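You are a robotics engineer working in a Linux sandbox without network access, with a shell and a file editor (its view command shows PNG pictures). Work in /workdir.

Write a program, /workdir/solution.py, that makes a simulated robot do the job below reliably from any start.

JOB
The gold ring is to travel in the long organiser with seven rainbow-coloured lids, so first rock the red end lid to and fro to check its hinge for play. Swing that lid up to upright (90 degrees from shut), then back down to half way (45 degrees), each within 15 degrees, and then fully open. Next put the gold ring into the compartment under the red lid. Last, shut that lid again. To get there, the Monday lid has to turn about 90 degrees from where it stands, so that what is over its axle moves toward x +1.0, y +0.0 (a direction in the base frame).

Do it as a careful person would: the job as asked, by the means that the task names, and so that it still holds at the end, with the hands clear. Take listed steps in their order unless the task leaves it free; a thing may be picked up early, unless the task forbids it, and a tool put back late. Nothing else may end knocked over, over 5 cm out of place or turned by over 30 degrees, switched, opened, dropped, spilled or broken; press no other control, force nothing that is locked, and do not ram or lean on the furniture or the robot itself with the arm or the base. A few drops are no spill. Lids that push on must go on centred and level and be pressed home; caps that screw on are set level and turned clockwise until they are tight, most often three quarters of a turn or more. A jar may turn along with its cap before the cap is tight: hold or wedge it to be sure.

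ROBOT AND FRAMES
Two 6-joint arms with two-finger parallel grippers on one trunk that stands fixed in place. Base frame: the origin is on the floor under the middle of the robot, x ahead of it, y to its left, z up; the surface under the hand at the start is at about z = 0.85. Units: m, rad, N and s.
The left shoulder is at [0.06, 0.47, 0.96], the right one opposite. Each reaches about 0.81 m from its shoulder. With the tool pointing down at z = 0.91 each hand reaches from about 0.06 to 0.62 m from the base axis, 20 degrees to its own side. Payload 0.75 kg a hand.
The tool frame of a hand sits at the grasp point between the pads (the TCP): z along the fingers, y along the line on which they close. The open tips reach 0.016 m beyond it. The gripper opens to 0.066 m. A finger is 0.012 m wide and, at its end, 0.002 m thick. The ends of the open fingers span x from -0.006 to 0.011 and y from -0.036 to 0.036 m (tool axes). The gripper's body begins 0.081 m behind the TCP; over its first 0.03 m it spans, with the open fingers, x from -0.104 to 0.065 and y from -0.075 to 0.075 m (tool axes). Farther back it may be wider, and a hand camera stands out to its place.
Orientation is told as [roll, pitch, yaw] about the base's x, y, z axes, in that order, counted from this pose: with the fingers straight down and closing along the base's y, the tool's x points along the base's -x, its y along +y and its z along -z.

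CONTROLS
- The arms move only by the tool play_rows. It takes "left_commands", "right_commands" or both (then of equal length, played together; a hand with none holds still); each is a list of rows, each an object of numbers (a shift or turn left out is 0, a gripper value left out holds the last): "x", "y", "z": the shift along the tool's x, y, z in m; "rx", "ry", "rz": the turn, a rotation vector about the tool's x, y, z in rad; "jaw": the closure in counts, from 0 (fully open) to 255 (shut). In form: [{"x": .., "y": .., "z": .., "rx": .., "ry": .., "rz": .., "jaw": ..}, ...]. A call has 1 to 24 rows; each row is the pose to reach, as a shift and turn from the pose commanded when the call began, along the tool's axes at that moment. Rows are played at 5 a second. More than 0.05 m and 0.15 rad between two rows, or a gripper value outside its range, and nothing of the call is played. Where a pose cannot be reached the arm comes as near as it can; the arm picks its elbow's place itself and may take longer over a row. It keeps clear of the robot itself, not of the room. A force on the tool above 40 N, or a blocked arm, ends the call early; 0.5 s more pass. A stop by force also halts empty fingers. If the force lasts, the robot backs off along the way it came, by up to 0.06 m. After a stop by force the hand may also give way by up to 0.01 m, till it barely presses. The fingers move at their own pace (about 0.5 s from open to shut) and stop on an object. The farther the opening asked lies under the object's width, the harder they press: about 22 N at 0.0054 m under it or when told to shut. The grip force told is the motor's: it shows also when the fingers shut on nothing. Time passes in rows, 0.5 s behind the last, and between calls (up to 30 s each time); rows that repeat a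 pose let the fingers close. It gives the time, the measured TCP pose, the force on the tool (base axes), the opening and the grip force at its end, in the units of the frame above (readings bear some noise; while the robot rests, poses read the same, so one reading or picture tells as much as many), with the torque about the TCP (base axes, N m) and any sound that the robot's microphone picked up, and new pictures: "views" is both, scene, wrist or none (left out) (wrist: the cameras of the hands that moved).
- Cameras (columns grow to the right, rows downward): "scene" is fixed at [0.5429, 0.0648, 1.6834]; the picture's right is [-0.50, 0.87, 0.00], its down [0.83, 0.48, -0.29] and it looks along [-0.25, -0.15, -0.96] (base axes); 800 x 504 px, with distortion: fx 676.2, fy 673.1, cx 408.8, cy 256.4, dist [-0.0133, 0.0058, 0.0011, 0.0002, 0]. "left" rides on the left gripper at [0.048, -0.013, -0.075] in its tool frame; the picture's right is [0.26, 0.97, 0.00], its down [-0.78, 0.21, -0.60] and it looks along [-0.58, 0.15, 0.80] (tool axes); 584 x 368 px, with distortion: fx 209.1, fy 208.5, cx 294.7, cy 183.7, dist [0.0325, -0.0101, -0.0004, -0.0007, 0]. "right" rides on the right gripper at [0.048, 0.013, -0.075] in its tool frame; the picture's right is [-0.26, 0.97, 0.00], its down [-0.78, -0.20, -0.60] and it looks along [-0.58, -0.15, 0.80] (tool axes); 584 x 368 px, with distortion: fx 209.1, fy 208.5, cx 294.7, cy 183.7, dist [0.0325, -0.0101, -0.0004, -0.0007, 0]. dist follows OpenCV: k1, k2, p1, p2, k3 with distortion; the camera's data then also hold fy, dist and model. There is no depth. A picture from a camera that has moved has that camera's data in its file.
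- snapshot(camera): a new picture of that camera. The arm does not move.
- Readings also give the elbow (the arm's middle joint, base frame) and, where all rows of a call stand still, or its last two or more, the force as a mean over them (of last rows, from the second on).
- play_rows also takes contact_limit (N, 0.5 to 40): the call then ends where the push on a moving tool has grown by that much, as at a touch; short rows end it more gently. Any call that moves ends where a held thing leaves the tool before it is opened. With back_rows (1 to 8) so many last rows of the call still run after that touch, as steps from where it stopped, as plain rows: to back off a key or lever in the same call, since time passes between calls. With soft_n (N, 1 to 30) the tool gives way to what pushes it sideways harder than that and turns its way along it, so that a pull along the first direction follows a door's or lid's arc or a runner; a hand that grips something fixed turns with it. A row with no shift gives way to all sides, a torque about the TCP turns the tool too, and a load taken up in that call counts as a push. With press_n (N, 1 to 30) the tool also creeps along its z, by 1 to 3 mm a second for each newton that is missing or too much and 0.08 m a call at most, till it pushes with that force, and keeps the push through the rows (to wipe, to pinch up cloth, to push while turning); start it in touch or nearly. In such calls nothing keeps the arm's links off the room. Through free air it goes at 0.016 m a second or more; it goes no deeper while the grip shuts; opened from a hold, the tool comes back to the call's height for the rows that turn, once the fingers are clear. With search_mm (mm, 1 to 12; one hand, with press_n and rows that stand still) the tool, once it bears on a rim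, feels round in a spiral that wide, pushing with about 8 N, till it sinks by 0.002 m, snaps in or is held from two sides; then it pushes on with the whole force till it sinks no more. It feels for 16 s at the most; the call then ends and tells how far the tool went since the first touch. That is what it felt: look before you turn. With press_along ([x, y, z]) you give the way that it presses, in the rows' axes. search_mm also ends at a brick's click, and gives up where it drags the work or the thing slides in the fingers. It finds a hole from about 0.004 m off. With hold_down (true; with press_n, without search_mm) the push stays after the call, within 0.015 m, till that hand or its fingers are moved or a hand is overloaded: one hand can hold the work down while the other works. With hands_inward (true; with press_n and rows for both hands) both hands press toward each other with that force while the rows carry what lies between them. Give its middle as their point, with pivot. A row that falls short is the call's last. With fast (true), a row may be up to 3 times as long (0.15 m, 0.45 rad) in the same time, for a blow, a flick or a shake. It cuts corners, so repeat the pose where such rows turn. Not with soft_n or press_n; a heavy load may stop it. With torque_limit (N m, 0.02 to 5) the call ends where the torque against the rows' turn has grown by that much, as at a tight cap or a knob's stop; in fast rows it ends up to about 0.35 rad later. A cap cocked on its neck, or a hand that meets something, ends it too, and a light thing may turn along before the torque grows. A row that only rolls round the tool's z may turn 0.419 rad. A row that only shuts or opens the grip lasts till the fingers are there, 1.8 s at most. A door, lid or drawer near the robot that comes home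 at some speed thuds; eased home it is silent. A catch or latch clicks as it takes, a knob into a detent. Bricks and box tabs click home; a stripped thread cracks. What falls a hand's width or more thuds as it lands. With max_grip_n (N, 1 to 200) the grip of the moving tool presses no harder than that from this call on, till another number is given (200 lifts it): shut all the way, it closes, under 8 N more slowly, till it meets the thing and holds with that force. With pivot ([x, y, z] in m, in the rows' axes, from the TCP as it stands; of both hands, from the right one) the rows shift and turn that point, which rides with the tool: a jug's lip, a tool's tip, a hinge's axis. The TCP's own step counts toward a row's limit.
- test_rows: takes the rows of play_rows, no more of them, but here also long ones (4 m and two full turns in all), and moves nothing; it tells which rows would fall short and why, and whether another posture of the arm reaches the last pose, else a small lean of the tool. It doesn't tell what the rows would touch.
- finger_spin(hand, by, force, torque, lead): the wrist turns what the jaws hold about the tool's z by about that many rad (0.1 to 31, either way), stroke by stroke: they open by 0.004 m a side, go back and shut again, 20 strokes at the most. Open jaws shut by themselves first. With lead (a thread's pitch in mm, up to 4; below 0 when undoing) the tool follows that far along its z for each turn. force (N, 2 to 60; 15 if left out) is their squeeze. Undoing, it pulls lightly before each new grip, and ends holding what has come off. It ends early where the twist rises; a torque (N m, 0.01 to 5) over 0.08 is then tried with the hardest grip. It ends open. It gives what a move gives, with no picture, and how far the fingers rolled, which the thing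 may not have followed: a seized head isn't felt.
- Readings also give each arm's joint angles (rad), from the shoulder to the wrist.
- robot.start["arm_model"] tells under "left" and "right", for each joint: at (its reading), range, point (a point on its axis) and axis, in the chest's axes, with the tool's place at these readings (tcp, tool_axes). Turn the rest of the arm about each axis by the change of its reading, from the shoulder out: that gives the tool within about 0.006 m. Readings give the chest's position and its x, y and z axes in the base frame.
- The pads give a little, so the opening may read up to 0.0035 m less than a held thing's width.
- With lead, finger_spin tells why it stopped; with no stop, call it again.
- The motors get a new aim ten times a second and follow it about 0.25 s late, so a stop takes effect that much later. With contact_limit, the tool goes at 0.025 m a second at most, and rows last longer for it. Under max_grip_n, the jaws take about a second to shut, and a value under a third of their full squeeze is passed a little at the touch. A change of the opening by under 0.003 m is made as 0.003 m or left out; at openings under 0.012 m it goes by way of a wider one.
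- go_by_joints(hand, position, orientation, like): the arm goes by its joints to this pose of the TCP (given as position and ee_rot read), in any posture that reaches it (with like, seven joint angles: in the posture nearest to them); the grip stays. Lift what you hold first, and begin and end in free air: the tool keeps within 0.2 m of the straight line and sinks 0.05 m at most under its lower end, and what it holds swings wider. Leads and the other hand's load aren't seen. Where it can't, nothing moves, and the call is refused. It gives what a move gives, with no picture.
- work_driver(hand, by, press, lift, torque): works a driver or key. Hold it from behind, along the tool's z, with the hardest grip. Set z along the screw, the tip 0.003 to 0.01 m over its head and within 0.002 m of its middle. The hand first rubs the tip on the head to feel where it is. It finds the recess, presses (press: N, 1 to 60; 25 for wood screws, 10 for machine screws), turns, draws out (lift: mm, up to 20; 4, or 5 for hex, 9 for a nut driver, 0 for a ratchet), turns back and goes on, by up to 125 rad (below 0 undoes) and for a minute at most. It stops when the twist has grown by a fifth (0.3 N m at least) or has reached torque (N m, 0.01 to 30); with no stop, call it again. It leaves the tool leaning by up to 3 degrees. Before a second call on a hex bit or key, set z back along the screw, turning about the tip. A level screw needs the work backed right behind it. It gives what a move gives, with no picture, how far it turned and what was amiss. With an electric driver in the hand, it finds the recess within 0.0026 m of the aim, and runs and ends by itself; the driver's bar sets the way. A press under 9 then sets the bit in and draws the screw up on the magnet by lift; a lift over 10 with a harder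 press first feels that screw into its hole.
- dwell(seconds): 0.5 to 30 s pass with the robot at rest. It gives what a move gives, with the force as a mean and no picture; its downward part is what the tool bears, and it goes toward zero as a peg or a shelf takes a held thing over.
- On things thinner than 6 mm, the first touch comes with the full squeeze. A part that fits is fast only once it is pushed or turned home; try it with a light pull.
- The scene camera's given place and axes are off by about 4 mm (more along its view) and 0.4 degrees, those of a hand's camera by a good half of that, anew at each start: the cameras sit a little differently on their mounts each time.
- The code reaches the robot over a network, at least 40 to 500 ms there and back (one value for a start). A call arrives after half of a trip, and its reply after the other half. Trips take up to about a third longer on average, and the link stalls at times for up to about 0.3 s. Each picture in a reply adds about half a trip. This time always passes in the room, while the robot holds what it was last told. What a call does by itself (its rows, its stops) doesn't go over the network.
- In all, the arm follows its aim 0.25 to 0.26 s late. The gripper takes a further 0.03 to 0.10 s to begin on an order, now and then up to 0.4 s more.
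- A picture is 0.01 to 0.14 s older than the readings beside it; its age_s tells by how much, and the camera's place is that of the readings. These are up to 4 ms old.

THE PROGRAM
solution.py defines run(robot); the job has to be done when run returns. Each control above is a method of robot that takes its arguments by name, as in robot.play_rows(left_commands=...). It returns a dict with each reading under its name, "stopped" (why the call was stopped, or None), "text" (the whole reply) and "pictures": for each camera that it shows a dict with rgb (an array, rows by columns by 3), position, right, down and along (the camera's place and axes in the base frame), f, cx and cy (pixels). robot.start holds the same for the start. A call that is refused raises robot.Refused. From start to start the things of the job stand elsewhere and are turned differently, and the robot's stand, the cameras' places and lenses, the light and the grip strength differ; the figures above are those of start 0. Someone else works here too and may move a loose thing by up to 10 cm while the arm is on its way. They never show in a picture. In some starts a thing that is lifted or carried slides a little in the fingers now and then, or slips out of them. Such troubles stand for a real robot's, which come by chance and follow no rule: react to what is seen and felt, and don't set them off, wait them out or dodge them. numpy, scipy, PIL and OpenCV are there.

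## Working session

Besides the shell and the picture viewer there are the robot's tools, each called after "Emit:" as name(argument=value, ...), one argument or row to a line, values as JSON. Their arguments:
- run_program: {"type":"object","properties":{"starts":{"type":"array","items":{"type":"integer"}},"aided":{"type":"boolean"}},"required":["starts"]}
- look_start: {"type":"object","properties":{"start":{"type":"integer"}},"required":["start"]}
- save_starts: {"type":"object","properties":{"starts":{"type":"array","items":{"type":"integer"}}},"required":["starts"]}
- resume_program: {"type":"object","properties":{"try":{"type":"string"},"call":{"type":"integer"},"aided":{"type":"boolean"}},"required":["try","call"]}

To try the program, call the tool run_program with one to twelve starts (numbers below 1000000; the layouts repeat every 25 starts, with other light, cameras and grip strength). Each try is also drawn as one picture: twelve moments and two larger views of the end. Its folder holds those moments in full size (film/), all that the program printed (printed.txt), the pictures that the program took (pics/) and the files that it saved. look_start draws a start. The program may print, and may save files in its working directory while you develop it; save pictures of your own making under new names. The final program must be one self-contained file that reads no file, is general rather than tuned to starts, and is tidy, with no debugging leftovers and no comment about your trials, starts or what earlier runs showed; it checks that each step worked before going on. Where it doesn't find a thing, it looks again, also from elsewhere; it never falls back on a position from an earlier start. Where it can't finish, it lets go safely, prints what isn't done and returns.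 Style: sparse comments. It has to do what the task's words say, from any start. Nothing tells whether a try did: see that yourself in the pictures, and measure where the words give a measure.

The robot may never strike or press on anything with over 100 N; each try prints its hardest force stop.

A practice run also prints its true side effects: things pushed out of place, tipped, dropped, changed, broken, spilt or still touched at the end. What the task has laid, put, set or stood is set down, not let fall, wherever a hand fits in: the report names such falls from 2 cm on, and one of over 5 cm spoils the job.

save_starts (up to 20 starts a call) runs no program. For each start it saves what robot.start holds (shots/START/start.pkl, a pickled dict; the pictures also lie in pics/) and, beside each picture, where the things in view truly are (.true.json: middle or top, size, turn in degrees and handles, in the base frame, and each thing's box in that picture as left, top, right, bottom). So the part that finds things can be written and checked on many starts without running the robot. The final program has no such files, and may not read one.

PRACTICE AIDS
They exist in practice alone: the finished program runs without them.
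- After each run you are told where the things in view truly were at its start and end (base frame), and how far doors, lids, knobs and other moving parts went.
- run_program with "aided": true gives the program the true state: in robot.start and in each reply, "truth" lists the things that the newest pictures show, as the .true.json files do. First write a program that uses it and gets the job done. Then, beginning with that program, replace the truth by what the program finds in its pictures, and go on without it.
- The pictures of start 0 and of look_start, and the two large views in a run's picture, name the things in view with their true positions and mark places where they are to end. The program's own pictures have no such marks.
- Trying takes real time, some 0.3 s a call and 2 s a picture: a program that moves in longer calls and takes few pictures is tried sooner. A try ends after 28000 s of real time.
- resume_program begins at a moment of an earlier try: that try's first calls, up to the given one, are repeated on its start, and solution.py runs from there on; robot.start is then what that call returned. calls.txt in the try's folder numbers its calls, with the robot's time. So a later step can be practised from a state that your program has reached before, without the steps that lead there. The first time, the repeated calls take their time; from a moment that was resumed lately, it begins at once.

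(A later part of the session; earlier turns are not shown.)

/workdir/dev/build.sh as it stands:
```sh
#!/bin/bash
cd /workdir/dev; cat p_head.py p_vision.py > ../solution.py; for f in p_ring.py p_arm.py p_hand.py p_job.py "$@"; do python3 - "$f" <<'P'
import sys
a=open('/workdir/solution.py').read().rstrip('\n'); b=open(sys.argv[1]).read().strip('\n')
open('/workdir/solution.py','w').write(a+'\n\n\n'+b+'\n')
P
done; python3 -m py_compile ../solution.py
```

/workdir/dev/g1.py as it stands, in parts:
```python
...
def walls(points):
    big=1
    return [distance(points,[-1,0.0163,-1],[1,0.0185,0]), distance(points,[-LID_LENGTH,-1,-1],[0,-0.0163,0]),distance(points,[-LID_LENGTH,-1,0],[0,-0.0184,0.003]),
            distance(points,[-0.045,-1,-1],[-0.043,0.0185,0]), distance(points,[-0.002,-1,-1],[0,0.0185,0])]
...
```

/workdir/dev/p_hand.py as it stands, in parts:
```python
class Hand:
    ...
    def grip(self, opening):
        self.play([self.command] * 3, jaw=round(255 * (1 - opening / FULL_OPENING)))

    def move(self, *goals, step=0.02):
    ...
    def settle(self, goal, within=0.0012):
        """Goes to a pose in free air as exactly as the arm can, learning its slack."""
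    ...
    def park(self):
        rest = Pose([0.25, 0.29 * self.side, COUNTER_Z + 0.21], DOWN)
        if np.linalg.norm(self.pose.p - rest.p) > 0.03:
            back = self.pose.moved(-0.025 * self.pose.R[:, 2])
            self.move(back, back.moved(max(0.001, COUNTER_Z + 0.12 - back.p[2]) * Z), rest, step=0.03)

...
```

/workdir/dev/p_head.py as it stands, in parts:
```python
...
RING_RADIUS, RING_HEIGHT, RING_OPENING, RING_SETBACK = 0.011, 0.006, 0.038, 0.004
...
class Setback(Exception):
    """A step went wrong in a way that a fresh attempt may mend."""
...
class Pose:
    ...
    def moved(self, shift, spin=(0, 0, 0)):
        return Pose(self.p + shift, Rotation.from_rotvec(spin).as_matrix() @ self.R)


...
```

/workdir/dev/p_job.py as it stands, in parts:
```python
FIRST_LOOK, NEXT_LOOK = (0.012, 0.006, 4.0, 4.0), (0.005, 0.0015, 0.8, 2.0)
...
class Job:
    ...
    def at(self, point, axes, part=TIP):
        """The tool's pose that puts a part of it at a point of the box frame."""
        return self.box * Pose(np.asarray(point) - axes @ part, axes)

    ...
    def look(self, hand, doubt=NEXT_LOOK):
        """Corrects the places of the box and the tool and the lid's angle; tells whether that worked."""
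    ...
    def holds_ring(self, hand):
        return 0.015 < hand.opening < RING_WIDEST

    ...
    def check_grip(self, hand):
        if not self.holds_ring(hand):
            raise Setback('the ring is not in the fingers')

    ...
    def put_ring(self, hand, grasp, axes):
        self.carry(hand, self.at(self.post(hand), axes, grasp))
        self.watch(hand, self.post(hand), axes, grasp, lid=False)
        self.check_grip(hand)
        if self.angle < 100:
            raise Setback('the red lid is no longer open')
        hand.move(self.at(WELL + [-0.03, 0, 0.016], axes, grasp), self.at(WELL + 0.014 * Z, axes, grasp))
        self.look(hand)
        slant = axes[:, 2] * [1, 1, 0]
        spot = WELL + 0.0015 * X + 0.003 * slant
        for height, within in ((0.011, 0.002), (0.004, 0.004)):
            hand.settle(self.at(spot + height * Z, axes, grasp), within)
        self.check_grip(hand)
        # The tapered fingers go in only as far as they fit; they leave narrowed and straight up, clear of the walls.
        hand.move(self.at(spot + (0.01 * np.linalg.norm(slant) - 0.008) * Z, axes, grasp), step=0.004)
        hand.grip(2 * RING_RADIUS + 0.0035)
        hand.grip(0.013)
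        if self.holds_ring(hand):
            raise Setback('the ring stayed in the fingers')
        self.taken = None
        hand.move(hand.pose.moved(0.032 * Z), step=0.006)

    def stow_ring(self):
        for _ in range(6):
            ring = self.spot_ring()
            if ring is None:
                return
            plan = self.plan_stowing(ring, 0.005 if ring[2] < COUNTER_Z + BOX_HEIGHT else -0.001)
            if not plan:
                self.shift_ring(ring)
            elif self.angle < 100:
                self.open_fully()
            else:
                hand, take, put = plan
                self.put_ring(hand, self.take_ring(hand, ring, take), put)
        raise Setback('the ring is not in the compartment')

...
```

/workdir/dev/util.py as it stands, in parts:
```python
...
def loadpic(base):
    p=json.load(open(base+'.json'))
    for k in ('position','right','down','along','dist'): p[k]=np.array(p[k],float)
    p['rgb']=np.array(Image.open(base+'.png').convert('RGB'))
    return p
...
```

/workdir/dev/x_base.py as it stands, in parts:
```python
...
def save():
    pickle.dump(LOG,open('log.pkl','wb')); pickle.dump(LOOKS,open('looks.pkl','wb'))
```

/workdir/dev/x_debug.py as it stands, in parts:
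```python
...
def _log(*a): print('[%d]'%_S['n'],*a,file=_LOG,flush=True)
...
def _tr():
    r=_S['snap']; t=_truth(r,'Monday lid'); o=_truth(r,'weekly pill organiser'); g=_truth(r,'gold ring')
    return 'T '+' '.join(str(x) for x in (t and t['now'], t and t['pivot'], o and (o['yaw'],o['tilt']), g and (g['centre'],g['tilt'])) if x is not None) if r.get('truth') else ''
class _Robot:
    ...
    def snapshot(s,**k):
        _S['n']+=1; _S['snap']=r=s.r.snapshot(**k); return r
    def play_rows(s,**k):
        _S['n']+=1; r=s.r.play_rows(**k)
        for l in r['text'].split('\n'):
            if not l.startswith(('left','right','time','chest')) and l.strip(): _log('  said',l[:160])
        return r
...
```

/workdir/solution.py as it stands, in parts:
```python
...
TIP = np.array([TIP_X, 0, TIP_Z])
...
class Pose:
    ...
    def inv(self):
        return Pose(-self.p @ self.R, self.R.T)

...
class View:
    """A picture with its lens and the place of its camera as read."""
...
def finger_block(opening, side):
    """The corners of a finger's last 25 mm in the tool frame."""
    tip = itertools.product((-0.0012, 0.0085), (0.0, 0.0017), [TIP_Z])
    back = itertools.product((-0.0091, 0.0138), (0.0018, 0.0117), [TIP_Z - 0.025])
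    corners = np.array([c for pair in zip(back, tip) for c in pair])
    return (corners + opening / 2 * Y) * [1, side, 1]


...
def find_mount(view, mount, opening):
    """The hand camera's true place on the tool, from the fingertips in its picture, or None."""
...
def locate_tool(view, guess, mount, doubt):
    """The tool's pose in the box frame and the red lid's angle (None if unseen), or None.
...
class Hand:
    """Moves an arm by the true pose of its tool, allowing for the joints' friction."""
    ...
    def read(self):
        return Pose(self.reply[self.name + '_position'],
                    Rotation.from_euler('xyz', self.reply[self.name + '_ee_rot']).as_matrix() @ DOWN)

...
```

Emit:
resume_program(
  try="045_start4005",
  call=97,
  aided=true,
)

```text
start 4005: the program crashed; ended at 122 s after 8 calls; force stops 0; side effects: pill box is still touched; picture: runs/046_start4005/film.png
truly, at the start (base frame, m): Monday lid middle [0.477, -0.036, 0.876], turned to -0.0 degrees (shut 0.0, open 120.0); gold ring middle [0.384, 0.015, 0.853], turned -107.0 degrees; Monday compartment top [0.48, -0.036, 0.853], turned -90.0 degrees; travel bottle cap middle [0.61, 0.18, 0.968], turned -80.0 degrees; Wednesday lid middle [0.477, -0.105, 0.876], turned to -0.0 degrees (shut 0.0, open 120.0); Thursday lid middle [0.477, -0.14, 0.876], turned to -0.0 degrees (shut 0.0, open 120.0); Tuesday lid middle [0.477, -0.071, 0.876], turned to -0.0 degrees (shut 0.0, open 120.0); Friday lid middle [0.477, -0.175, 0.876], turned to -0.0 degrees (shut 0.0, open 120.0); Saturday lid middle [0.477, -0.209, 0.876], turned to -0.0 degrees (shut 0.0, open 120.0); weekly pill organiser middle [0.48, -0.14, 0.862], turned -90.0 degrees; travel bottle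 middle [0.61, 0.18, 0.911], turned -80.0 degrees; Sunday lid middle [0.477, -0.244, 0.876], turned to -0.0 degrees (shut 0.0, open 120.0); mixing cup middle [0.6, 0.07, 0.885], turned -90.0 degrees; measuring jug middle [0.63, 0.33, 0.922], turned 110.0 degrees; hand wash bottle pump middle [0.715, 0.08, 1.009], slid to -0.0 (shut 0.0, open 0.012); lavender oil bottle cap middle [0.73, 0.18, 0.963], turned -90.0 degrees
truly, at the end (base frame, m): Monday lid middle [0.516, -0.031, 0.897], turned to 120.0 degrees (shut 0.0, open 120.0); gold ring middle [0.487, -0.025, 0.856], turned -129.0 degrees; Monday compartment top [0.478, -0.029, 0.853], turned -93.0 degrees; Tuesday lid middle [0.473, -0.064, 0.876], turned to -0.0 degrees (shut 0.0, open 120.0); Wednesday lid middle [0.471, -0.098, 0.876], turned to -0.0 degrees (shut 0.0, open 120.0); Thursday lid middle [0.47, -0.133, 0.876], turned to -0.0 degrees (shut 0.0, open 120.0); Friday lid middle [0.468, -0.167, 0.876], turned to -0.0 degrees (shut 0.0, open 120.0); weekly pill organiser middle [0.473, -0.133, 0.862], turned -93.0 degrees; Saturday lid middle [0.466, -0.202, 0.876], turned to -0.0 degrees (shut 0.0, open 120.0); mixing cup middle [0.6, 0.07, 0.885], turned -90.0 degrees; Sunday lid middle [0.465, -0.236, 0.876], turned to -0.0 degrees (shut 0.0, open 120.0); vitamin caplet middle [0.693, -0.045, 0.857], turned -90.0 degrees; vitamin caplet middle [0.693, -0.07, 0.857], turned -90.0 degrees; vitamin caplet middle [0.693, -0.095, 0.857], turned -90.0 degrees; tablet dish middle [0.705, -0.07, 0.855], turned -90.0 degrees; calcium caplet middle [0.717, -0.045, 0.857], turned -90.0 degrees
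truly, parts that move: Monday lid turns from 0 (shut) to 120 (open) degrees: -0 at the start, -0 to 120 on the way, 120 at the end; Wednesday lid turns from 0 (shut) to 120 (open) degrees: -0 at the start, -0 to -0 on the way, -0 at the end; Thursday lid turns from 0 (shut) to 120 (open) degrees: -0 at the start, -0 to -0 on the way, -0 at the end; Tuesday lid turns from 0 (shut) to 120 (open) degrees: -0 at the start, -0 to -0 on the way, -0 at the end; Friday lid turns from 0 (shut) to 120 (open) degrees: -0 at the start, -0 to -0 on the way, -0 at the end; Saturday lid turns from 0 (shut) to 120 (open) degrees: -0 at the start, -0 to -0 on the way, -0 at the end; Sunday lid turns from 0 (shut) to 120 (open) degrees: -0 at the start, -0 to -0 on the way, -0 at the end; hand wash bottle pump slides from 0 (shut) to 12 (open) mm: -0 at the start, -0 to -0 on the way, -0 at the end
Traceback (most recent call last):
  File "solution.py", line 1160, in run
    show('a')
    ~~~~^^^^^
  File "solution.py", line 1157, in show
    print(tag,L.read.p*1e3,L.read.R[:,2]*100,'%.1f'%(L.opening*1e3),L.force,[(x['name'][:6],x['centre'],x.get('tilt'),x.get('now')) for x in s['truth']+s2['truth'] if x['name'] in('gold ring','weekly pill organiser','Monday compartment')][:3])
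                                                                                            ~^^^^^^^^^^
KeyError: 'centre'
```

```bash
cd /workdir; python - <<'E'
from PIL import Image
import glob
L=sorted(glob.glob('/workdir/runs/046_start4005/pics/*_left.png'))[-3:]
R=sorted(glob.glob('/workdir/runs/046_start4005/pics/*_right.png'))[-3:]
W=Image.new('RGB',(584*2,368*3))
for i in range(3):
    W.paste(Image.open(L[i]),(0,368*i)); W.paste(Image.open(R[i]),(584,368*i))
W.save('/workdir/dev/probe46.png')
E
```

```text
(no output)
```

View /workdir/dev/probe46.png

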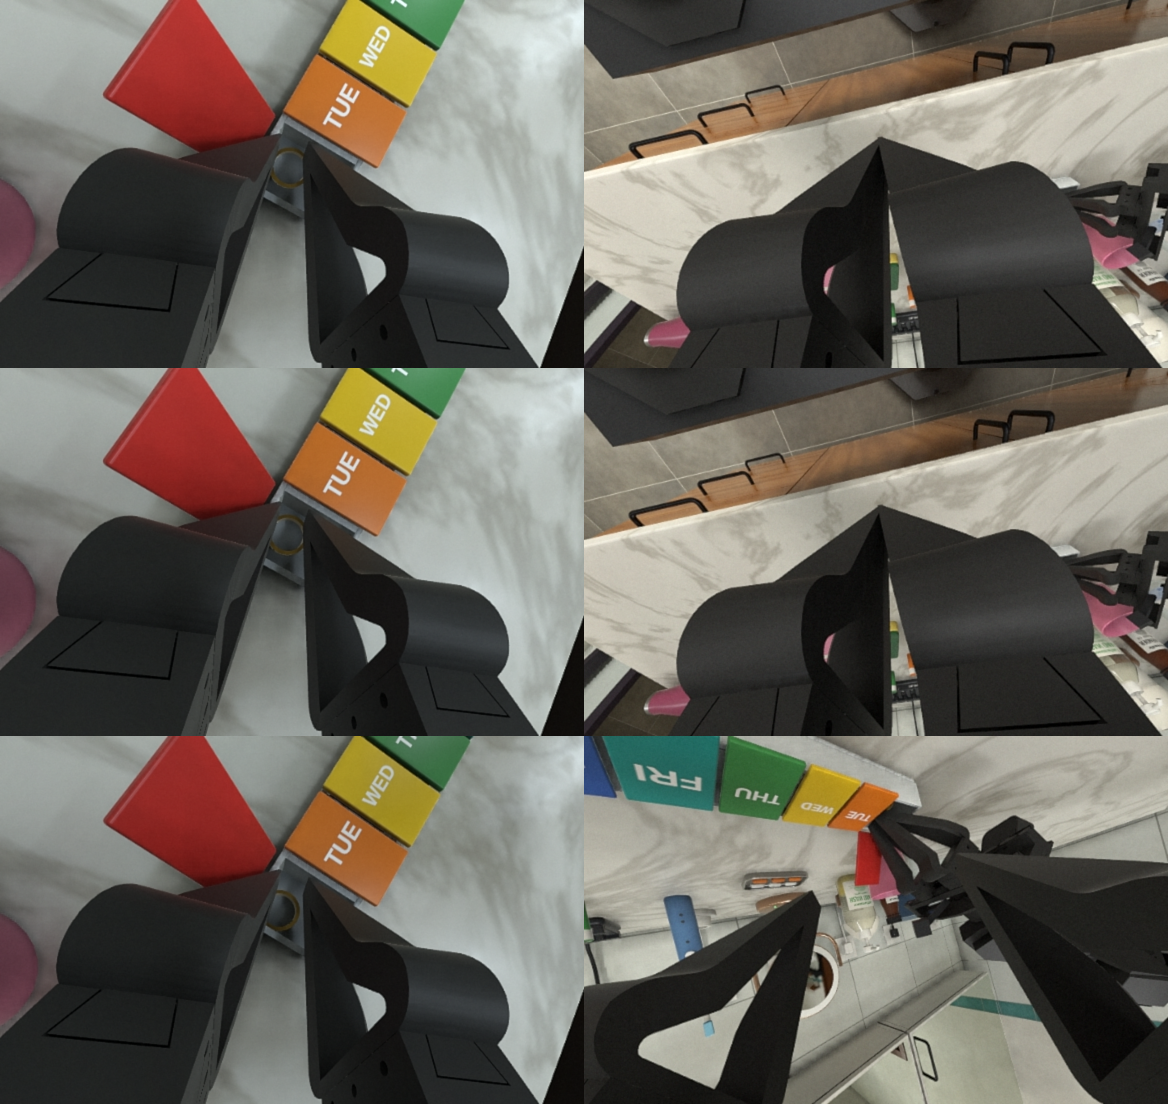

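```bash
cd /workdir/dev; cat util.py; ls ../runs/046_start4005/pics | tr '\n' ' '; cat > m1.py <<'E'
import sys,glob,os; sys.path.insert(0,'/workdir/dev')
from util import *
import pickle
src=open('/workdir/solution.py').read().split('import pickle, sys, traceback')[0]; exec(src)
np.set_printoptions(precision=1,suppress=True,linewidth=200)
def mount_of(run,side):
    f=sorted(glob.glob(f'/workdir/runs/{run}/pics/00[12]_{side}.json'))[0]
    v=View(loadpic(f[:-5]))
    s=-1 if side=='left' else 1
    g=Pose([0.048,0.013*s,-0.075],Rotation.from_matrix(np.array([[-0.26*s,0.97,0],[-0.78,-0.205*s,-0.6],[-0.58,-0.15*s,0.8]]).T).as_matrix())
    st=pickle.load(open('/workdir/shots/0/start.pkl','rb'))
    return v,g
if __name__=='__main__':
    import json
    print(json.load(open('/workdir/runs/045_start4005/pics/109_left.json')))
E
python m1.py; cat ../runs/046_start4005/log.txt
```

```text
import json,pickle,numpy as np,cv2
from PIL import Image
np.set_printoptions(precision=4, suppress=True, linewidth=160)
def loadpic(base):
    p=json.load(open(base+'.json'))
    for k in ('position','right','down','along','dist'): p[k]=np.array(p[k],float)
    p['rgb']=np.array(Image.open(base+'.png').convert('RGB'))
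    return p
def true(s): return {x['name']:x for x in json.load(open(f'/workdir/shots/{s}/pics/000_scene.true.json'))['things']}
def proj(p,X):
    R=np.array([p['right'],p['down'],p['along']]); q=(np.asarray(X)-p['position'])@R.T
    x=q[...,0]/q[...,2];y=q[...,1]/q[...,2];k1,k2,p1,p2,k3=p['dist'];r=x*x+y*y;f=1+r*(k1+r*(k2+r*k3))
    return np.stack([p['f']*(x*f+2*p1*x*y+p2*(r+2*x*x))+p['cx'],p['fy']*(y*f+p1*(r+2*y*y)+2*p2*x*y)+p['cy']],-1)
117_left.json 117_left.png 118_right.json 118_right.png 119_left.json 119_left.png 120_right.json 120_right.png 124_right.json 124_right.png 125_left.json 125_left.png {'position': [0.4968, -0.0001, 0.9833], 'right': [-0.8565, -0.488, 0.1681], 'down': [-0.4997, 0.8656, -0.0333], 'along': [-0.1293, -0.1125, -0.9852], 'f': 209.1, 'cx': 294.7, 'cy': 183.7, 'fy': 208.5, 'dist': [0.0325, -0.0101, -0.0004, -0.0007, 0], 'model': 'radial', 'age_s': 0.022}
[3]    r grip 66.0 -> 65.5
[4]    r move err [-32.2 -31.1  48.8] F [-8.8 -7.2  3.7] el 2.04
```

Emit:
save_starts(
  starts=[4005],
)

```text
shots/4005: start.pkl, pics/000_scene.true.json, pics/000_right.true.json, pics/000_left.true.json
```

```bash
cd /workdir/dev; cat > m1.py <<'E'
import sys,glob,os; sys.path.insert(0,'/workdir/dev')
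from util import *
import pickle
src=open('/workdir/solution.py').read().split('import pickle, sys, traceback')[0]; exec(src)
np.set_printoptions(precision=1,suppress=True,linewidth=200)
st=pickle.load(open('/workdir/shots/4005/start.pkl','rb'))
class Rb: start=st
h=Hand(Rb,'left')
mount=find_mount(View(loadpic('/workdir/runs/045_start4005/pics/001_left')),h.mount,0.066)
print('mount',(mount.p-h.mount.p)*1e3)
box=Pose([0.5025,-0.036,0.874])
for f in ['045_start4005/pics/107_left','045_start4005/pics/109_left','046_start4005/pics/117_left','046_start4005/pics/119_left','046_start4005/pics/125_left']:
    v=View(loadpic('/workdir/runs/'+f)); read=v.pose*h.given_mount.inv()
    g=box.inv()*read
    r=locate_tool(v,g,mount,(0.012,0.006,4,4)); r=locate_tool(v,r[0],mount,(0.005,0.003,2,2))
    t=r[0]; print(f,'ang',r[1],'read',read.p*1e3,'tip',t(TIP)*1e3,'z',t.R[:,2]*100,'y',t.R[:,1]*100)
    op=0.013 if '046' in f else 0.021
    for s in (-1,1): print('   ',s,(t(finger_block(op,s))*1e3)[1::2].tolist().__repr__()[:0],(t(finger_block(op,s))*1e3)[1::2].ravel())
im=Image.open('/workdir/runs/046_start4005/pics/117_left.png').crop((220,90,380,230)).resize((640,560),Image.BICUBIC)
im2=Image.open('/workdir/runs/046_start4005/pics/124_right.png').crop((240,40,400,180)).resize((640,560),Image.BICUBIC)
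W=Image.new('RGB',(1280,560)); W.paste(im,(0,0)); W.paste(im2,(640,0))
W=W.point(lambda x:int(255*(x/255)**0.55)); W.save('zoom46.png')
E
python m1.py
```

```text
mount [ 1.2  2.  -0.6]
045_start4005/pics/107_left ang 124.9238039647456 read [468.1  11.3 902.3] tip [-42.6  27.   18.2] z [ 20.9 -57.8 -78.9] y [-94.4 -32.9  -1. ]
    -1  [-33.9  34.1  15.3 -32.3  34.7  15.3 -31.4  26.9  21.2 -29.8  27.4  21.2]
    1  [-53.7  27.2  15.1 -55.3  26.7  15.1 -51.3  20.   21.  -52.9  19.4  21. ]
045_start4005/pics/109_left ang 121.26219108120273 read [488.1 -15.2 895.2] tip [-22.9  -0.5   9.5] z [ 21.6 -59.9 -77.2] y [-95.3 -30.3  -3.1]
    -1  [-14.    6.3   6.8 -12.4   6.9   6.8 -11.9  -0.9  12.9 -10.3  -0.3  13. ]
    1  [-34.   -0.    6.1 -35.6  -0.5   6.1 -31.9  -7.2  12.3 -33.5  -7.7  12.2]
046_start4005/pics/117_left ang 119.89490471743673 read [490.9 -19.1 881.9] tip [-12.6  -9.2  -3.9] z [ 22.1 -61.8 -75.4] y [-95.1 -30.7  -2.7]
    -1  [ -7.5  -3.7  -6.9  -5.9  -3.2  -6.9  -5.4 -10.7  -0.6  -3.8 -10.2  -0.5]
    1  [-19.9  -7.7  -7.3 -21.5  -8.2  -7.3 -17.8 -14.7  -0.9 -19.4 -15.2  -0.9]
046_start4005/pics/119_left ang 119.89688449433285 read [491.  -19.1 881.9] tip [-12.7  -9.2  -3.9] z [ 22.4 -61.7 -75.4] y [-95.  -31.1  -2.7]
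    -1  [ -7.6  -3.6  -6.9  -6.   -3.1  -6.9  -5.4 -10.6  -0.6  -3.8 -10.1  -0.5]
    1  [-19.9  -7.6  -7.3 -21.5  -8.2  -7.3 -17.8 -14.7  -0.9 -19.4 -15.2  -0.9]
046_start4005/pics/125_left ang 120.13359901979078 read [491.8 -19.  882.1] tip [-12.7  -8.9  -3.9] z [ 24.2 -61.  -75.5] y [-93.9 -34.2  -2.4]
    -1  [ -7.8  -3.2  -7.   -6.2  -2.6  -6.9  -5.5 -10.1  -0.6  -3.9  -9.5  -0.6]
    1  [-20.   -7.6  -7.3 -21.6  -8.2  -7.3 -17.7 -14.5  -0.9 -19.3 -15.1  -1. ]
```

View /workdir/dev/zoom46.png

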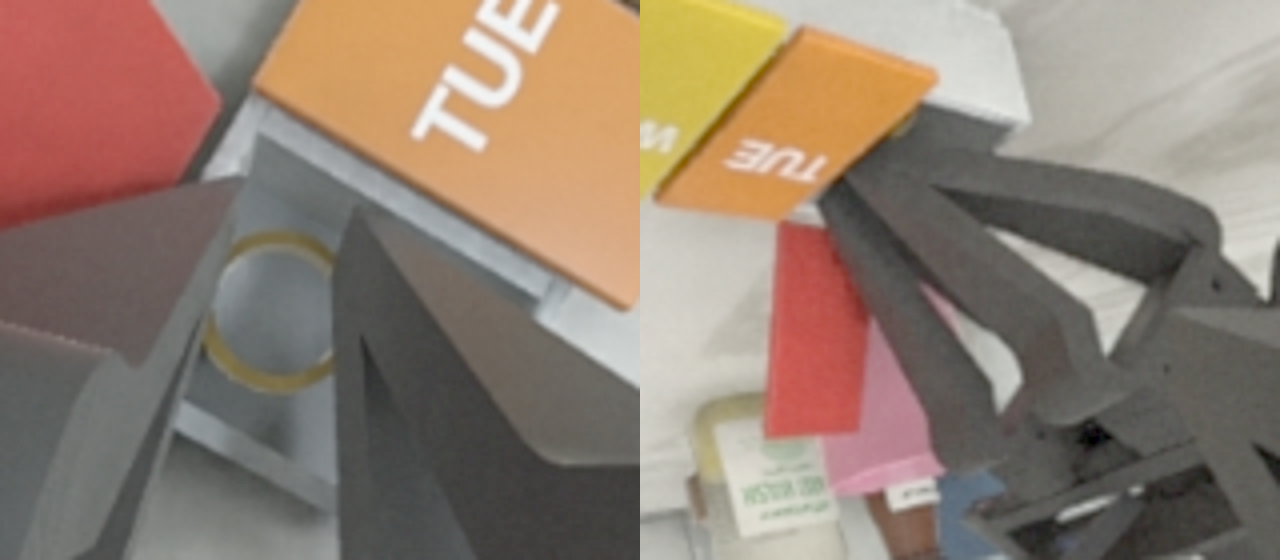

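```bash
cd /workdir/dev; cat > x_probe.py <<'E'
def run(robot):
    keep=pickle.load(open('/workdir/shots/4005/start.pkl','rb'))
    class Rb: start=keep
    h=Hand(Rb,'left'); mount=h.mount.moved([0.0012,0.002,-0.0006])
    box=Pose([0.5025,-0.036,0.874]); r=robot
    def show(tag):
        s=r.snapshot(camera='left'); v=View(s['pictures']['left']); read=v.pose*h.given_mount.inv()
        q=locate_tool(v,box.inv()*read,mount,(0.012,0.006,4,4)); t=locate_tool(v,q[0],mount,(0.005,0.003,2,2))[0]
        print(tag,'read',read.p*1e3,'tip',t(TIP)*1e3,'y',t.R[:,1]*100,[(x['name'][:4],x.get('centre') or x.get('top'),x.get('tilt')) for x in s['truth'] if x['name'] in('gold ring','Monday compartment')])
    def jaw(o): r.play_rows(left_commands=[{'jaw':round(255*(1-o/0.066))}]*3)
    def go(d):
        R=(View(r.snapshot(camera='left')['pictures']['left']).pose*h.given_mount.inv()).R
        r.play_rows(left_commands=[dict(zip('xyz',(np.array(d)@R*k/3).tolist())) for k in (1,2,3)])
    show('a'); r.dwell(seconds=2); show('dwell')
    jaw(0.0255); show('open'); r.dwell(seconds=2); show('dwell')
    jaw(0.013); show('narrow'); r.dwell(seconds=2); show('dwell')
    go([0,0,0.02]); show('up'); go([0,0,0.015]); show('up'); r.dwell(seconds=3); show('dwell')
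    jaw(0); show('shut'); jaw(0.04); show('wide')
E
./build.sh x_debug.py x_probe.py
```

```text
(no output)
```

Emit:
resume_program(
  try="045_start4005",
  call=95,
  aided=true,
)

```text
start 4005: the program crashed; ended at 114 s after 1 calls; force stops 0; side effects: gold ring is still touched; pill box is still touched; picture: runs/048_start4005/film.png
truly, at the start (base frame, m): Monday lid middle [0.477, -0.036, 0.876], turned to -0.0 degrees (shut 0.0, open 120.0); gold ring middle [0.384, 0.015, 0.853], turned -107.0 degrees; Monday compartment top [0.48, -0.036, 0.853], turned -90.0 degrees; travel bottle cap middle [0.61, 0.18, 0.968], turned -80.0 degrees; Wednesday lid middle [0.477, -0.105, 0.876], turned to -0.0 degrees (shut 0.0, open 120.0); Thursday lid middle [0.477, -0.14, 0.876], turned to -0.0 degrees (shut 0.0, open 120.0); Tuesday lid middle [0.477, -0.071, 0.876], turned to -0.0 degrees (shut 0.0, open 120.0); Friday lid middle [0.477, -0.175, 0.876], turned to -0.0 degrees (shut 0.0, open 120.0); Saturday lid middle [0.477, -0.209, 0.876], turned to -0.0 degrees (shut 0.0, open 120.0); weekly pill organiser middle [0.48, -0.14, 0.862], turned -90.0 degrees; travel bottle middle [0.61, 0.18, 0.911], turned -80.0 degrees; Sunday lid middle [0.477, -0.244, 0.876], turned to -0.0 degrees (shut 0.0, open 120.0); mixing cup middle [0.6, 0.07, 0.885], turned -90.0 degrees; measuring jug middle [0.63, 0.33, 0.922], turned 110.0 degrees; hand wash bottle pump middle [0.715, 0.08, 1.009], slid to -0.0 (shut 0.0, open 0.012); lavender oil bottle cap middle [0.73, 0.18, 0.963], turned -90.0 degrees
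truly, at the end (base frame, m): Monday lid middle [0.523, -0.034, 0.897], turned to 120.0 degrees (shut 0.0, open 120.0); gold ring middle [0.486, -0.035, 0.869], turned -110.0 degrees; Monday compartment top [0.485, -0.033, 0.853], turned -91.0 degrees; Tuesday lid middle [0.481, -0.068, 0.876], turned to -0.0 degrees (shut 0.0, open 120.0); Wednesday lid middle [0.48, -0.103, 0.876], turned to -0.0 degrees (shut 0.0, open 120.0); Thursday lid middle [0.48, -0.137, 0.876], turned to -0.0 degrees (shut 0.0, open 120.0); weekly pill organiser middle [0.483, -0.137, 0.862], turned -91.0 degrees; Friday lid middle [0.479, -0.172, 0.876], turned to -0.0 degrees (shut 0.0, open 120.0); mixing cup middle [0.6, 0.07, 0.885], turned -90.0 degrees; Saturday lid middle [0.479, -0.206, 0.876], turned to -0.0 degrees (shut 0.0, open 120.0); Sunday lid middle [0.478, -0.241, 0.876], turned to -0.0 degrees (shut 0.0, open 120.0); travel bottle middle [0.61, 0.18, 0.911], turned -80.0 degrees; travel bottle cap middle [0.61, 0.18, 0.968], turned -80.0 degrees; hand wash bottle middle [0.72, 0.08, 0.917], turned -90.0 degrees; hand wash bottle pump middle [0.715, 0.08, 1.009], slid to -0.0 (shut 0.0, open 0.012); lavender oil bottle middle [0.73, 0.18, 0.909], turned -90.0 degrees
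truly, parts that move: Monday lid turns from 0 (shut) to 120 (open) degrees: -0 at the start, -0 to 120 on the way, 120 at the end; Wednesday lid turns from 0 (shut) to 120 (open) degrees: -0 at the start, -0 to -0 on the way, -0 at the end; Thursday lid turns from 0 (shut) to 120 (open) degrees: -0 at the start, -0 to -0 on the way, -0 at the end; Tuesday lid turns from 0 (shut) to 120 (open) degrees: -0 at the start, -0 to -0 on the way, -0 at the end; Friday lid turns from 0 (shut) to 120 (open) degrees: -0 at the start, -0 to -0 on the way, -0 at the end; Saturday lid turns from 0 (shut) to 120 (open) degrees: -0 at the start, -0 to -0 on the way, -0 at the end; Sunday lid turns from 0 (shut) to 120 (open) degrees: -0 at the start, -0 to -0 on the way, -0 at the end; hand wash bottle pump slides from 0 (shut) to 12 (open) mm: -0 at the start, -0 to -0 on the way, -0 at the end
Traceback (most recent call last):
  File "solution.py", line 1161, in run
    show('a'); r.dwell(seconds=2); show('dwell')
    ~~~~^^^^^
  File "solution.py", line 1155, in show
    q=locate_tool(v,box.inv()*read,mount,(0.012,0.006,4,4)); t=locate_tool(v,q[0],mount,(0.005,0.003,2,2))[0]
  File "solution.py", line 1110, in g
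    if after: after(r,*a,**k)
              ~~~~~^^^^^^^^^^
  File "solution.py", line 1118, in _loc
    _PICS.append(dict(n=_S['n'],kind='box',pic=_pic(),guess=(guess.p,guess.R),mount=(mount.p,mount.R),doubt=doubt,res=r and ((r[0].p,r[0].R),r[1]),truth=_S['snap'].get('truth')))
                                               ~~~~^^
  File "solution.py", line 1116, in _pic
    return next(iter(_S['snap']['pictures'].values()))
                     ~~~~~~~~~~^^^^^^^^^^^^
TypeError: 'NoneType' object is not subscriptable
```

```bash
cd /workdir/dev; sed -i 's/r=robot$/r=robot/' x_probe.py; (echo "import pickle"; echo "np.set_printoptions(precision=1, suppress=True, linewidth=200)"; cat x_probe.py) > x_probe2.py; ./build.sh x_probe2.py; tail -22 ../solution.py | head -8
```

```text
import pickle
np.set_printoptions(precision=1, suppress=True, linewidth=200)
def run(robot):
    keep=pickle.load(open('/workdir/shots/4005/start.pkl','rb'))
    class Rb: start=keep
    h=Hand(Rb,'left'); mount=h.mount.moved([0.0012,0.002,-0.0006])
```

Emit:
resume_program(
  try="045_start4005",
  call=95,
  aided=true,
)

```text
start 4005: the program ran to its end; ended at 140 s after 23 calls; force stops 1, the hardest at 40 N; side effects: none; picture: runs/049_start4005/film.png
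truly, at the start (base frame, m): Monday lid middle [0.477, -0.036, 0.876], turned to -0.0 degrees (shut 0.0, open 120.0); gold ring middle [0.384, 0.015, 0.853], turned -107.0 degrees; Monday compartment top [0.48, -0.036, 0.853], turned -90.0 degrees; travel bottle cap middle [0.61, 0.18, 0.968], turned -80.0 degrees; Wednesday lid middle [0.477, -0.105, 0.876], turned to -0.0 degrees (shut 0.0, open 120.0); Thursday lid middle [0.477, -0.14, 0.876], turned to -0.0 degrees (shut 0.0, open 120.0); Tuesday lid middle [0.477, -0.071, 0.876], turned to -0.0 degrees (shut 0.0, open 120.0); Friday lid middle [0.477, -0.175, 0.876], turned to -0.0 degrees (shut 0.0, open 120.0); Saturday lid middle [0.477, -0.209, 0.876], turned to -0.0 degrees (shut 0.0, open 120.0); weekly pill organiser middle [0.48, -0.14, 0.862], turned -90.0 degrees; travel bottle middle [0.61, 0.18, 0.911], turned -80.0 degrees; Sunday lid middle [0.477, -0.244, 0.876], turned to -0.0 degrees (shut 0.0, open 120.0); mixing cup middle [0.6, 0.07, 0.885], turned -90.0 degrees; measuring jug middle [0.63, 0.33, 0.922], turned 110.0 degrees; hand wash bottle pump middle [0.715, 0.08, 1.009], slid to -0.0 (shut 0.0, open 0.012); lavender oil bottle cap middle [0.73, 0.18, 0.963], turned -90.0 degrees
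truly, at the end (base frame, m): Monday lid middle [0.518, -0.02, 0.897], turned to 120.0 degrees (shut 0.0, open 120.0); gold ring middle [0.479, -0.017, 0.856], turned -125.0 degrees; Monday compartment top [0.48, -0.02, 0.853], turned -91.0 degrees; Tuesday lid middle [0.476, -0.054, 0.876], turned to -0.0 degrees (shut 0.0, open 120.0); Wednesday lid middle [0.475, -0.089, 0.876], turned to -0.0 degrees (shut 0.0, open 120.0); Thursday lid middle [0.475, -0.123, 0.876], turned to -0.0 degrees (shut 0.0, open 120.0); weekly pill organiser middle [0.478, -0.123, 0.862], turned -91.0 degrees; Friday lid middle [0.474, -0.158, 0.876], turned to -0.0 degrees (shut 0.0, open 120.0); mixing cup middle [0.6, 0.07, 0.885], turned -90.0 degrees; Saturday lid middle [0.474, -0.192, 0.876], turned to -0.0 degrees (shut 0.0, open 120.0); Sunday lid middle [0.473, -0.227, 0.876], turned to -0.0 degrees (shut 0.0, open 120.0); travel bottle middle [0.61, 0.18, 0.911], turned -80.0 degrees; travel bottle cap middle [0.61, 0.18, 0.968], turned -80.0 degrees; hand wash bottle middle [0.72, 0.08, 0.917], turned -90.0 degrees; hand wash bottle pump middle [0.715, 0.08, 1.009], slid to -0.0 (shut 0.0, open 0.012); lavender oil bottle middle [0.73, 0.18, 0.909], turned -90.0 degrees
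truly, parts that move: Monday lid turns from 0 (shut) to 120 (open) degrees: -0 at the start, -0 to 120 on the way, 120 at the end; Wednesday lid turns from 0 (shut) to 120 (open) degrees: -0 at the start, -0 to -0 on the way, -0 at the end; Thursday lid turns from 0 (shut) to 120 (open) degrees: -0 at the start, -0 to -0 on the way, -0 at the end; Tuesday lid turns from 0 (shut) to 120 (open) degrees: -0 at the start, -0 to -0 on the way, -0 at the end; Friday lid turns from 0 (shut) to 120 (open) degrees: -0 at the start, -0 to -0 on the way, -0 at the end; Saturday lid turns from 0 (shut) to 120 (open) degrees: -0 at the start, -0 to -0 on the way, -0 at the end; Sunday lid turns from 0 (shut) to 120 (open) degrees: -0 at the start, -0 to -0 on the way, -0 at the end; hand wash bottle pump slides from 0 (shut) to 12 (open) mm: -0 at the start, -0 to -0 on the way, -0 at the end
a read [490.5 -19.5 883.3] tip [-20.9  -5.6  -2.7] y [-95.2 -30.7  -1.1] [('gold', [0.486, -0.035, 0.869], 21), ('Mond', [0.485, -0.033, 0.853], None)]
dwell read [491.1 -19.5 882.6] tip [-20.4  -5.6  -3.2] y [-95.1 -30.9  -0.2] [('gold', [0.486, -0.035, 0.869], 21), ('Mond', [0.485, -0.033, 0.853], None)]
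open read [491.  -19.4 882.3] tip [-17.9  -5.5  -3.7] y [-95.5 -29.7  -1.2] [('gold', [0.486, -0.037, 0.856], 0), ('Mond', [0.482, -0.034, 0.853], None)]
dwell read [490.9 -19.4 882.2] tip [-17.8  -5.6  -3.8] y [-95.5 -29.6  -1.2] [('gold', [0.485, -0.037, 0.856], 0), ('Mond', [0.482, -0.034, 0.853], None)]
narrow read [490.9 -19.  882.2] tip [-12.5  -9.3  -3.8] y [-95.3 -30.3  -2.5] [('gold', [0.484, -0.033, 0.856], 0), ('Mond', [0.476, -0.03, 0.853], None)]
dwell read [491.9 -18.8 882.1] tip [-12.6  -9.1  -3.9] y [-94.3 -33.3  -2.4] [('gold', [0.487, -0.03, 0.856], 0), ('Mond', [0.478, -0.029, 0.853], None)]
up read [488.9 -16.8 882.8] tip [-12.7  -9.   -3.6] y [-94.5 -32.8  -1. ] [('gold', [0.484, -0.026, 0.856], 0), ('Mond', [0.475, -0.027, 0.853], None)]
up read [486.6 -16.5 886.1] tip [-12.8  -9.9  -2.8] y [-94.3 -32.6   6.6] [('gold', [0.484, -0.023, 0.858], 4), ('Mond', [0.475, -0.025, 0.855], None)]
dwell read [487.7 -17.3 890.1] tip [-13.1 -11.8  -1.7] y [-93.4 -31.6  16.5] [('gold', [0.487, -0.02, 0.862], 10), ('Mond', [0.478, -0.024, 0.857], None)]
shut read [488.1 -17.9 895.6] tip [ -2.2 -13.6   9.7] y [-97.  -24.4  -1.8] [('gold', [0.467, -0.02, 0.856], 0), ('Mond', [0.463, -0.024, 0.853], None)]
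wide read [488.3 -17.7 895.4] tip [-17.9 -16.4   9.8] y [-94.9 -31.4  -4.1] [('gold', [0.479, -0.017, 0.856], 0), ('Mond', [0.48, -0.02, 0.853], None)]
```

```bash
cd /workdir; python - <<'E'
import glob,re
for d in sorted(glob.glob('runs/031_*')+glob.glob('runs/040_*')+glob.glob('runs/041_*')):
    L=open(d+'/log.txt').read().split('\n')
    for i,l in enumerate(L):
        if 'grip 25.5' in l:
            f=lambda s:re.search(r'err (\[.*?\])',s)[1]
            lean=[x for x in L[:i] if 'plan' in x and 'put' in x][-1]
            print(d[-4:],l.split()[1],re.search(r'put (\[.*?\])',lean)[1],f(L[i-3]),f(L[i-2]),f(L[i-1]),l.split()[-1])
E
```

```text
1000 l [ 19.9 -61.1 -76.6] [ 0.2  0.6 -1.8] [ 0.9  1.  -0.5] [ 0.9 -0.1  1. ] 26.3
1001 l [ 14.4 -55.5 -81.9] [-0.5 -0.1 -1.2] [ 1.5 -1.1  3.3] [ 1.5 -1.   0.7] 25.3
1002 r [ 19.9  61.1 -76.6] [-0.7  0.7 -0.3] [0.5 1.  0.4] [-0.2  0.1 -0.9] 25.9
1003 r [ 19.9  61.1 -76.6] [-1.6 -0.1  0. ] [-2.9  0.3 -2. ] [ 0.5  0.8 -0.7] 26.6
1004 r [ 14.4  55.5 -81.9] [ 0.2 -0.5 -1.5] [-1.   1.3  0.2] [-0.3 -0.6 -1.3] 26.1
1006 r [  2.3  25.8 -96.6] [-1.  -0.7  0.5] [ 0.1  0.  -0.7] [ 0.5 -0.1 -0.7] 24.7
1007 r [ 14.4  55.5 -81.9] [-0.6 -0.9 -1.4] [-1.2  0.2 -0.3] [ 0.   0.7 -1.1] 25.7
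1008 l [ 14.4 -55.5 -81.9] [ 0.5  0.5 -1.2] [1.5 0.  0.1] [ 0.6 -0.3  0. ] 25.7
1009 l [ 19.9 -61.1 -76.6] [ 1.   0.6 -1.6] [ 0.2 -0.1  2. ] [ 1.1 -0.2  1.8] 25.1
1010 r [ 19.9  61.1 -76.6] [-0.3  0.7 -1.1] [ 0.3  0.1 -1.2] [ 0.2  0.2 -0.2] 25.2
1011 r [  5.5  41.9 -90.6] [-2.   0.  -0.2] [ 1.  -1.1 -0.4] [-0.1 -0.4 -1.6] 24.8
1005 l [ 19.9 -61.1 -76.6] [-0.8  0.7 -0.9] [ 1.  -0.2 -3.1] [1.  0.4 0.1] 25.2
2004 r [ 14.4  55.5 -81.9] [0.1 0.7 0.8] [-0.4  0.7 -2.1] [-0.   0.6 -1.4] 25.7
2010 r [ 19.9  61.1 -76.6] [-1.6 -1.5 -3.7] [-1.4 -0.5 -2.9] [-0.6  0.6 -0.9] 25.4
2014 l [ 14.4 -55.5 -81.9] [-0.3  0.3  0.2] [-0.6 -0.8 -1.1] [-1.8 -1.3  0.5] 26.0
2017 l [ 19.9 -61.1 -76.6] [1.1 0.8 0.1] [ 0.1  1.4 -2.7] [-0.2 -1.  -1.9] 25.7
2032 r [ 14.4  55.5 -81.9] [ 0.9  0.4 -1.2] [0.3 0.9 1.4] [0.5 0.7 0.1] 24.5
2036 r [  5.5  41.9 -90.6] [ 0.4  0.1 -0.3] [-1.1  1.2  0.2] [-0.3  0.9 -1.3] 24.3
2046 r [  2.3  25.8 -96.6] [-1.2 -0.  -1.5] [-0.1 -0.1 -0.8] [ 1.4 -0.  -1. ] 25.6
2017 l [ 19.9 -61.1 -76.6] [ 0.3  0.5 -1.5] [ 1.1 -1.5  2.5] [ 0.  -0.7  0.8] 25.9
3012 r [  5.5  41.9 -90.6] [-0.3 -0.6 -4.2] [0.6 0.  1.6] [-1.7  0.5 -4.5] 22.9
3013 r [ 19.9  61.1 -76.6] [-0.1  0.4  0.5] [-0.9  0.9 -2.6] [-0.2  0.5 -1.6] 26.7
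3015 r [ 19.9  61.1 -76.6] [-0.5  0.1 -1.2] [-0.  -0.7 -1.9] [ 0.7  0.  -0.6] 25.2
3016 l [ 14.4 -55.5 -81.9] [ 1.4  0.1 -0.2] [ 0.3 -2.9 -0.2] [ 0.2 -0.7  1.1] 25.7
3017 l [ 19.9 -61.1 -76.6] [ 0.3 -0.2 -1.1] [ 0.3 -1.2  1.2] [ 0.3 -0.9  1.3] 25.9
3018 r [ 14.4  55.5 -81.9] [ 1.2  0.1 -0.1] [ 0.3 -0.8 -1. ] [-1.1  0.1 -1.4] 25.6
```

```bash
cd /workdir/dev; python - <<'E'
s=open('p_job.py').read()
a=s[s.index("        for height, within in ((0.011, 0.002), (0.004, 0.004)):"):s.index("    def stow_ring(self):")]
b='''        for height, within in ((0.013, 0.002), (0.007, 0.004)):
            hand.settle(self.at(spot + height * Z, axes, grasp), within)
        self.check_grip(hand)
        # The tapered fingers go in only so far that they can open without wedging between the walls.
        hand.move(self.at(spot + (0.01 * np.linalg.norm(slant) - 0.005) * Z, axes, grasp), step=0.004)
        hand.grip(2 * RING_RADIUS + 0.003)
        hand.grip(0.013)
        if self.holds_ring(hand):
            raise Setback('the ring stayed in the fingers')
        self.taken = None
        self.leave_well(hand)

    def leave_well(self, hand):
        """Lifts the fingers straight out; if the box comes along, sets it back and works them loose."""
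        low = hand.pose
        for opening in (0, 0.018, 0, 0):
            hand.move(low.moved(0.03 * Z), step=0.006)
            view = hand.view()
            tool = self.box.inv() * view.read * hand.fix
            found = locate_tool(view, tool, hand.mount, NEXT_LOOK)
            if found and abs(found[0].p[2] - tool.p[2]) < 0.005 and found[0](TIP)[2] > 0.012:
                return
            hand.move(low.moved(0.006 * Z), step=0.006)
            hand.grip(opening)
        raise Setback('the fingers did not show clear of the organiser')

'''
s=s.replace(a,b)
open('p_job.py','w').write(s)
E
cat > x_probe.py <<'E'
def run(robot):
    keep=pickle.load(open('/workdir/shots/4005/start.pkl','rb'))
    r=_Robot(robot)
    st=dict(robot.start); st.setdefault('arm_model',keep['arm_model'])
    st['pictures']={n:robot.snapshot(camera=n)['pictures'][n] for n in ('left','right')}
    r.start=st
    try:
        job=Job(r); L=job.left; L.mount=L.given_mount.moved([0.0012,0.002,-0.0006]); L.slack[0,1]=-0.042
        job.box=Pose([0.5005,-0.03,0.874]); job.angle=120
        job.look(L,FIRST_LOOK); job.look(L)
        job.leave_well(L)
        L.park(); _S['snap']=robot.snapshot(camera='scene'); _log(_tr())
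    except Exception as e:
        _log(traceback.format_exc())
    print(open('log.txt').read())
E
./build.sh x_debug.py x_probe.py
```

```text
(no output)
```

Emit:
resume_program(
  try="045_start4005",
  call=97,
  aided=true,
)

```text
start 4005: the program ran to its end; ended at 137 s after 15 calls; force stops 0; side effects: none; picture: runs/050_start4005/film.png
truly, at the start (base frame, m): Monday lid middle [0.477, -0.036, 0.876], turned to -0.0 degrees (shut 0.0, open 120.0); gold ring middle [0.384, 0.015, 0.853], turned -107.0 degrees; Monday compartment top [0.48, -0.036, 0.853], turned -90.0 degrees; travel bottle cap middle [0.61, 0.18, 0.968], turned -80.0 degrees; Wednesday lid middle [0.477, -0.105, 0.876], turned to -0.0 degrees (shut 0.0, open 120.0); Thursday lid middle [0.477, -0.14, 0.876], turned to -0.0 degrees (shut 0.0, open 120.0); Tuesday lid middle [0.477, -0.071, 0.876], turned to -0.0 degrees (shut 0.0, open 120.0); Friday lid middle [0.477, -0.175, 0.876], turned to -0.0 degrees (shut 0.0, open 120.0); Saturday lid middle [0.477, -0.209, 0.876], turned to -0.0 degrees (shut 0.0, open 120.0); weekly pill organiser middle [0.48, -0.14, 0.862], turned -90.0 degrees; travel bottle middle [0.61, 0.18, 0.911], turned -80.0 degrees; Sunday lid middle [0.477, -0.244, 0.876], turned to -0.0 degrees (shut 0.0, open 120.0); mixing cup middle [0.6, 0.07, 0.885], turned -90.0 degrees; measuring jug middle [0.63, 0.33, 0.922], turned 110.0 degrees; hand wash bottle pump middle [0.715, 0.08, 1.009], slid to -0.0 (shut 0.0, open 0.012); lavender oil bottle cap middle [0.73, 0.18, 0.963], turned -90.0 degrees
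truly, at the end (base frame, m): Monday lid middle [0.502, -0.025, 0.897], turned to 120.0 degrees (shut 0.0, open 120.0); gold ring middle [0.458, -0.028, 0.856], turned -116.0 degrees; Monday compartment top [0.464, -0.027, 0.853], turned -87.0 degrees; Sunday lid middle [0.472, -0.234, 0.876], turned to -0.0 degrees (shut 0.0, open 120.0); Saturday lid middle [0.47, -0.2, 0.876], turned to -0.0 degrees (shut 0.0, open 120.0); Friday lid middle [0.468, -0.165, 0.876], turned to -0.0 degrees (shut 0.0, open 120.0); Thursday lid middle [0.466, -0.131, 0.876], turned to -0.0 degrees (shut 0.0, open 120.0); weekly pill organiser middle [0.47, -0.131, 0.862], turned -87.0 degrees; Wednesday lid middle [0.465, -0.096, 0.876], turned to -0.0 degrees (shut 0.0, open 120.0); Tuesday lid middle [0.463, -0.062, 0.876], turned to -0.0 degrees (shut 0.0, open 120.0); travel bottle cap middle [0.61, 0.18, 0.968], turned -80.0 degrees; travel bottle middle [0.61, 0.18, 0.911], turned -80.0 degrees; measuring jug middle [0.63, 0.33, 0.922], turned 110.0 degrees; sponge middle [0.62, -0.36, 0.866]
truly, parts that move: Monday lid turns from 0 (shut) to 120 (open) degrees: -0 at the start, -0 to 120 on the way, 120 at the end; Wednesday lid turns from 0 (shut) to 120 (open) degrees: -0 at the start, -0 to -0 on the way, -0 at the end; Thursday lid turns from 0 (shut) to 120 (open) degrees: -0 at the start, -0 to -0 on the way, -0 at the end; Tuesday lid turns from 0 (shut) to 120 (open) degrees: -0 at the start, -0 to -0 on the way, -0 at the end; Friday lid turns from 0 (shut) to 120 (open) degrees: -0 at the start, -0 to -0 on the way, -0 at the end; Saturday lid turns from 0 (shut) to 120 (open) degrees: -0 at the start, -0 to -0 on the way, -0 at the end; Sunday lid turns from 0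 (shut) to 120 (open) degrees: -0 at the start, -0 to -0 on the way, -0 at the end; hand wash bottle pump slides from 0 (shut) to 12 (open) mm: -0 at the start, -0 to -0 on the way, -0 at the end
[3] look d [-7.7 -7.4 -2.2] [ 0.8 -2.1 -0.1] ang 120.2 T 120.0 [0.5, -0.03, 0.874] (-91.0, 0) ([0.485, -0.031, 0.856], 0)
[4] look d [-0.2 -0.1 -0. ] [-0.  -0.1  0.3] ang 120.0 T 120.0 [0.501, -0.03, 0.874] (-91.0, 0) ([0.486, -0.031, 0.856], 0)
[5]    l move err [-1.7  0.  -7.4] F [ 1.1  0.4 -9.7] el 1.11
[6] look FAILED T 120.0 [0.499, -0.026, 0.899] (-94.0, 20) ([0.481, -0.022, 0.873], 20)
[7]    l move err [ 1.5 -1.7  6.9] F [ 5.1 -4.  13.5] el 1.13
[8]    l grip 0.0 -> 12.1
[9]    l move err [ 0.3  0.7 -3.9] F [-0.1 -0.8 -8.8] el 1.10
[10] look d [13.9 -2.5  0.8] [ 0.6 -0.3 -4.4] ang 120.1 T 120.0 [0.488, -0.026, 0.874] (-87.0, 0) ([0.458, -0.028, 0.856], 0)
[12]    l move err [-3.   1.1  4.6] F [ 8.6 -7.3  4. ] el 1.89
[12] T 120.0 [0.488, -0.026, 0.874] (-87.0, 0) ([0.458, -0.028, 0.856], 0)
```

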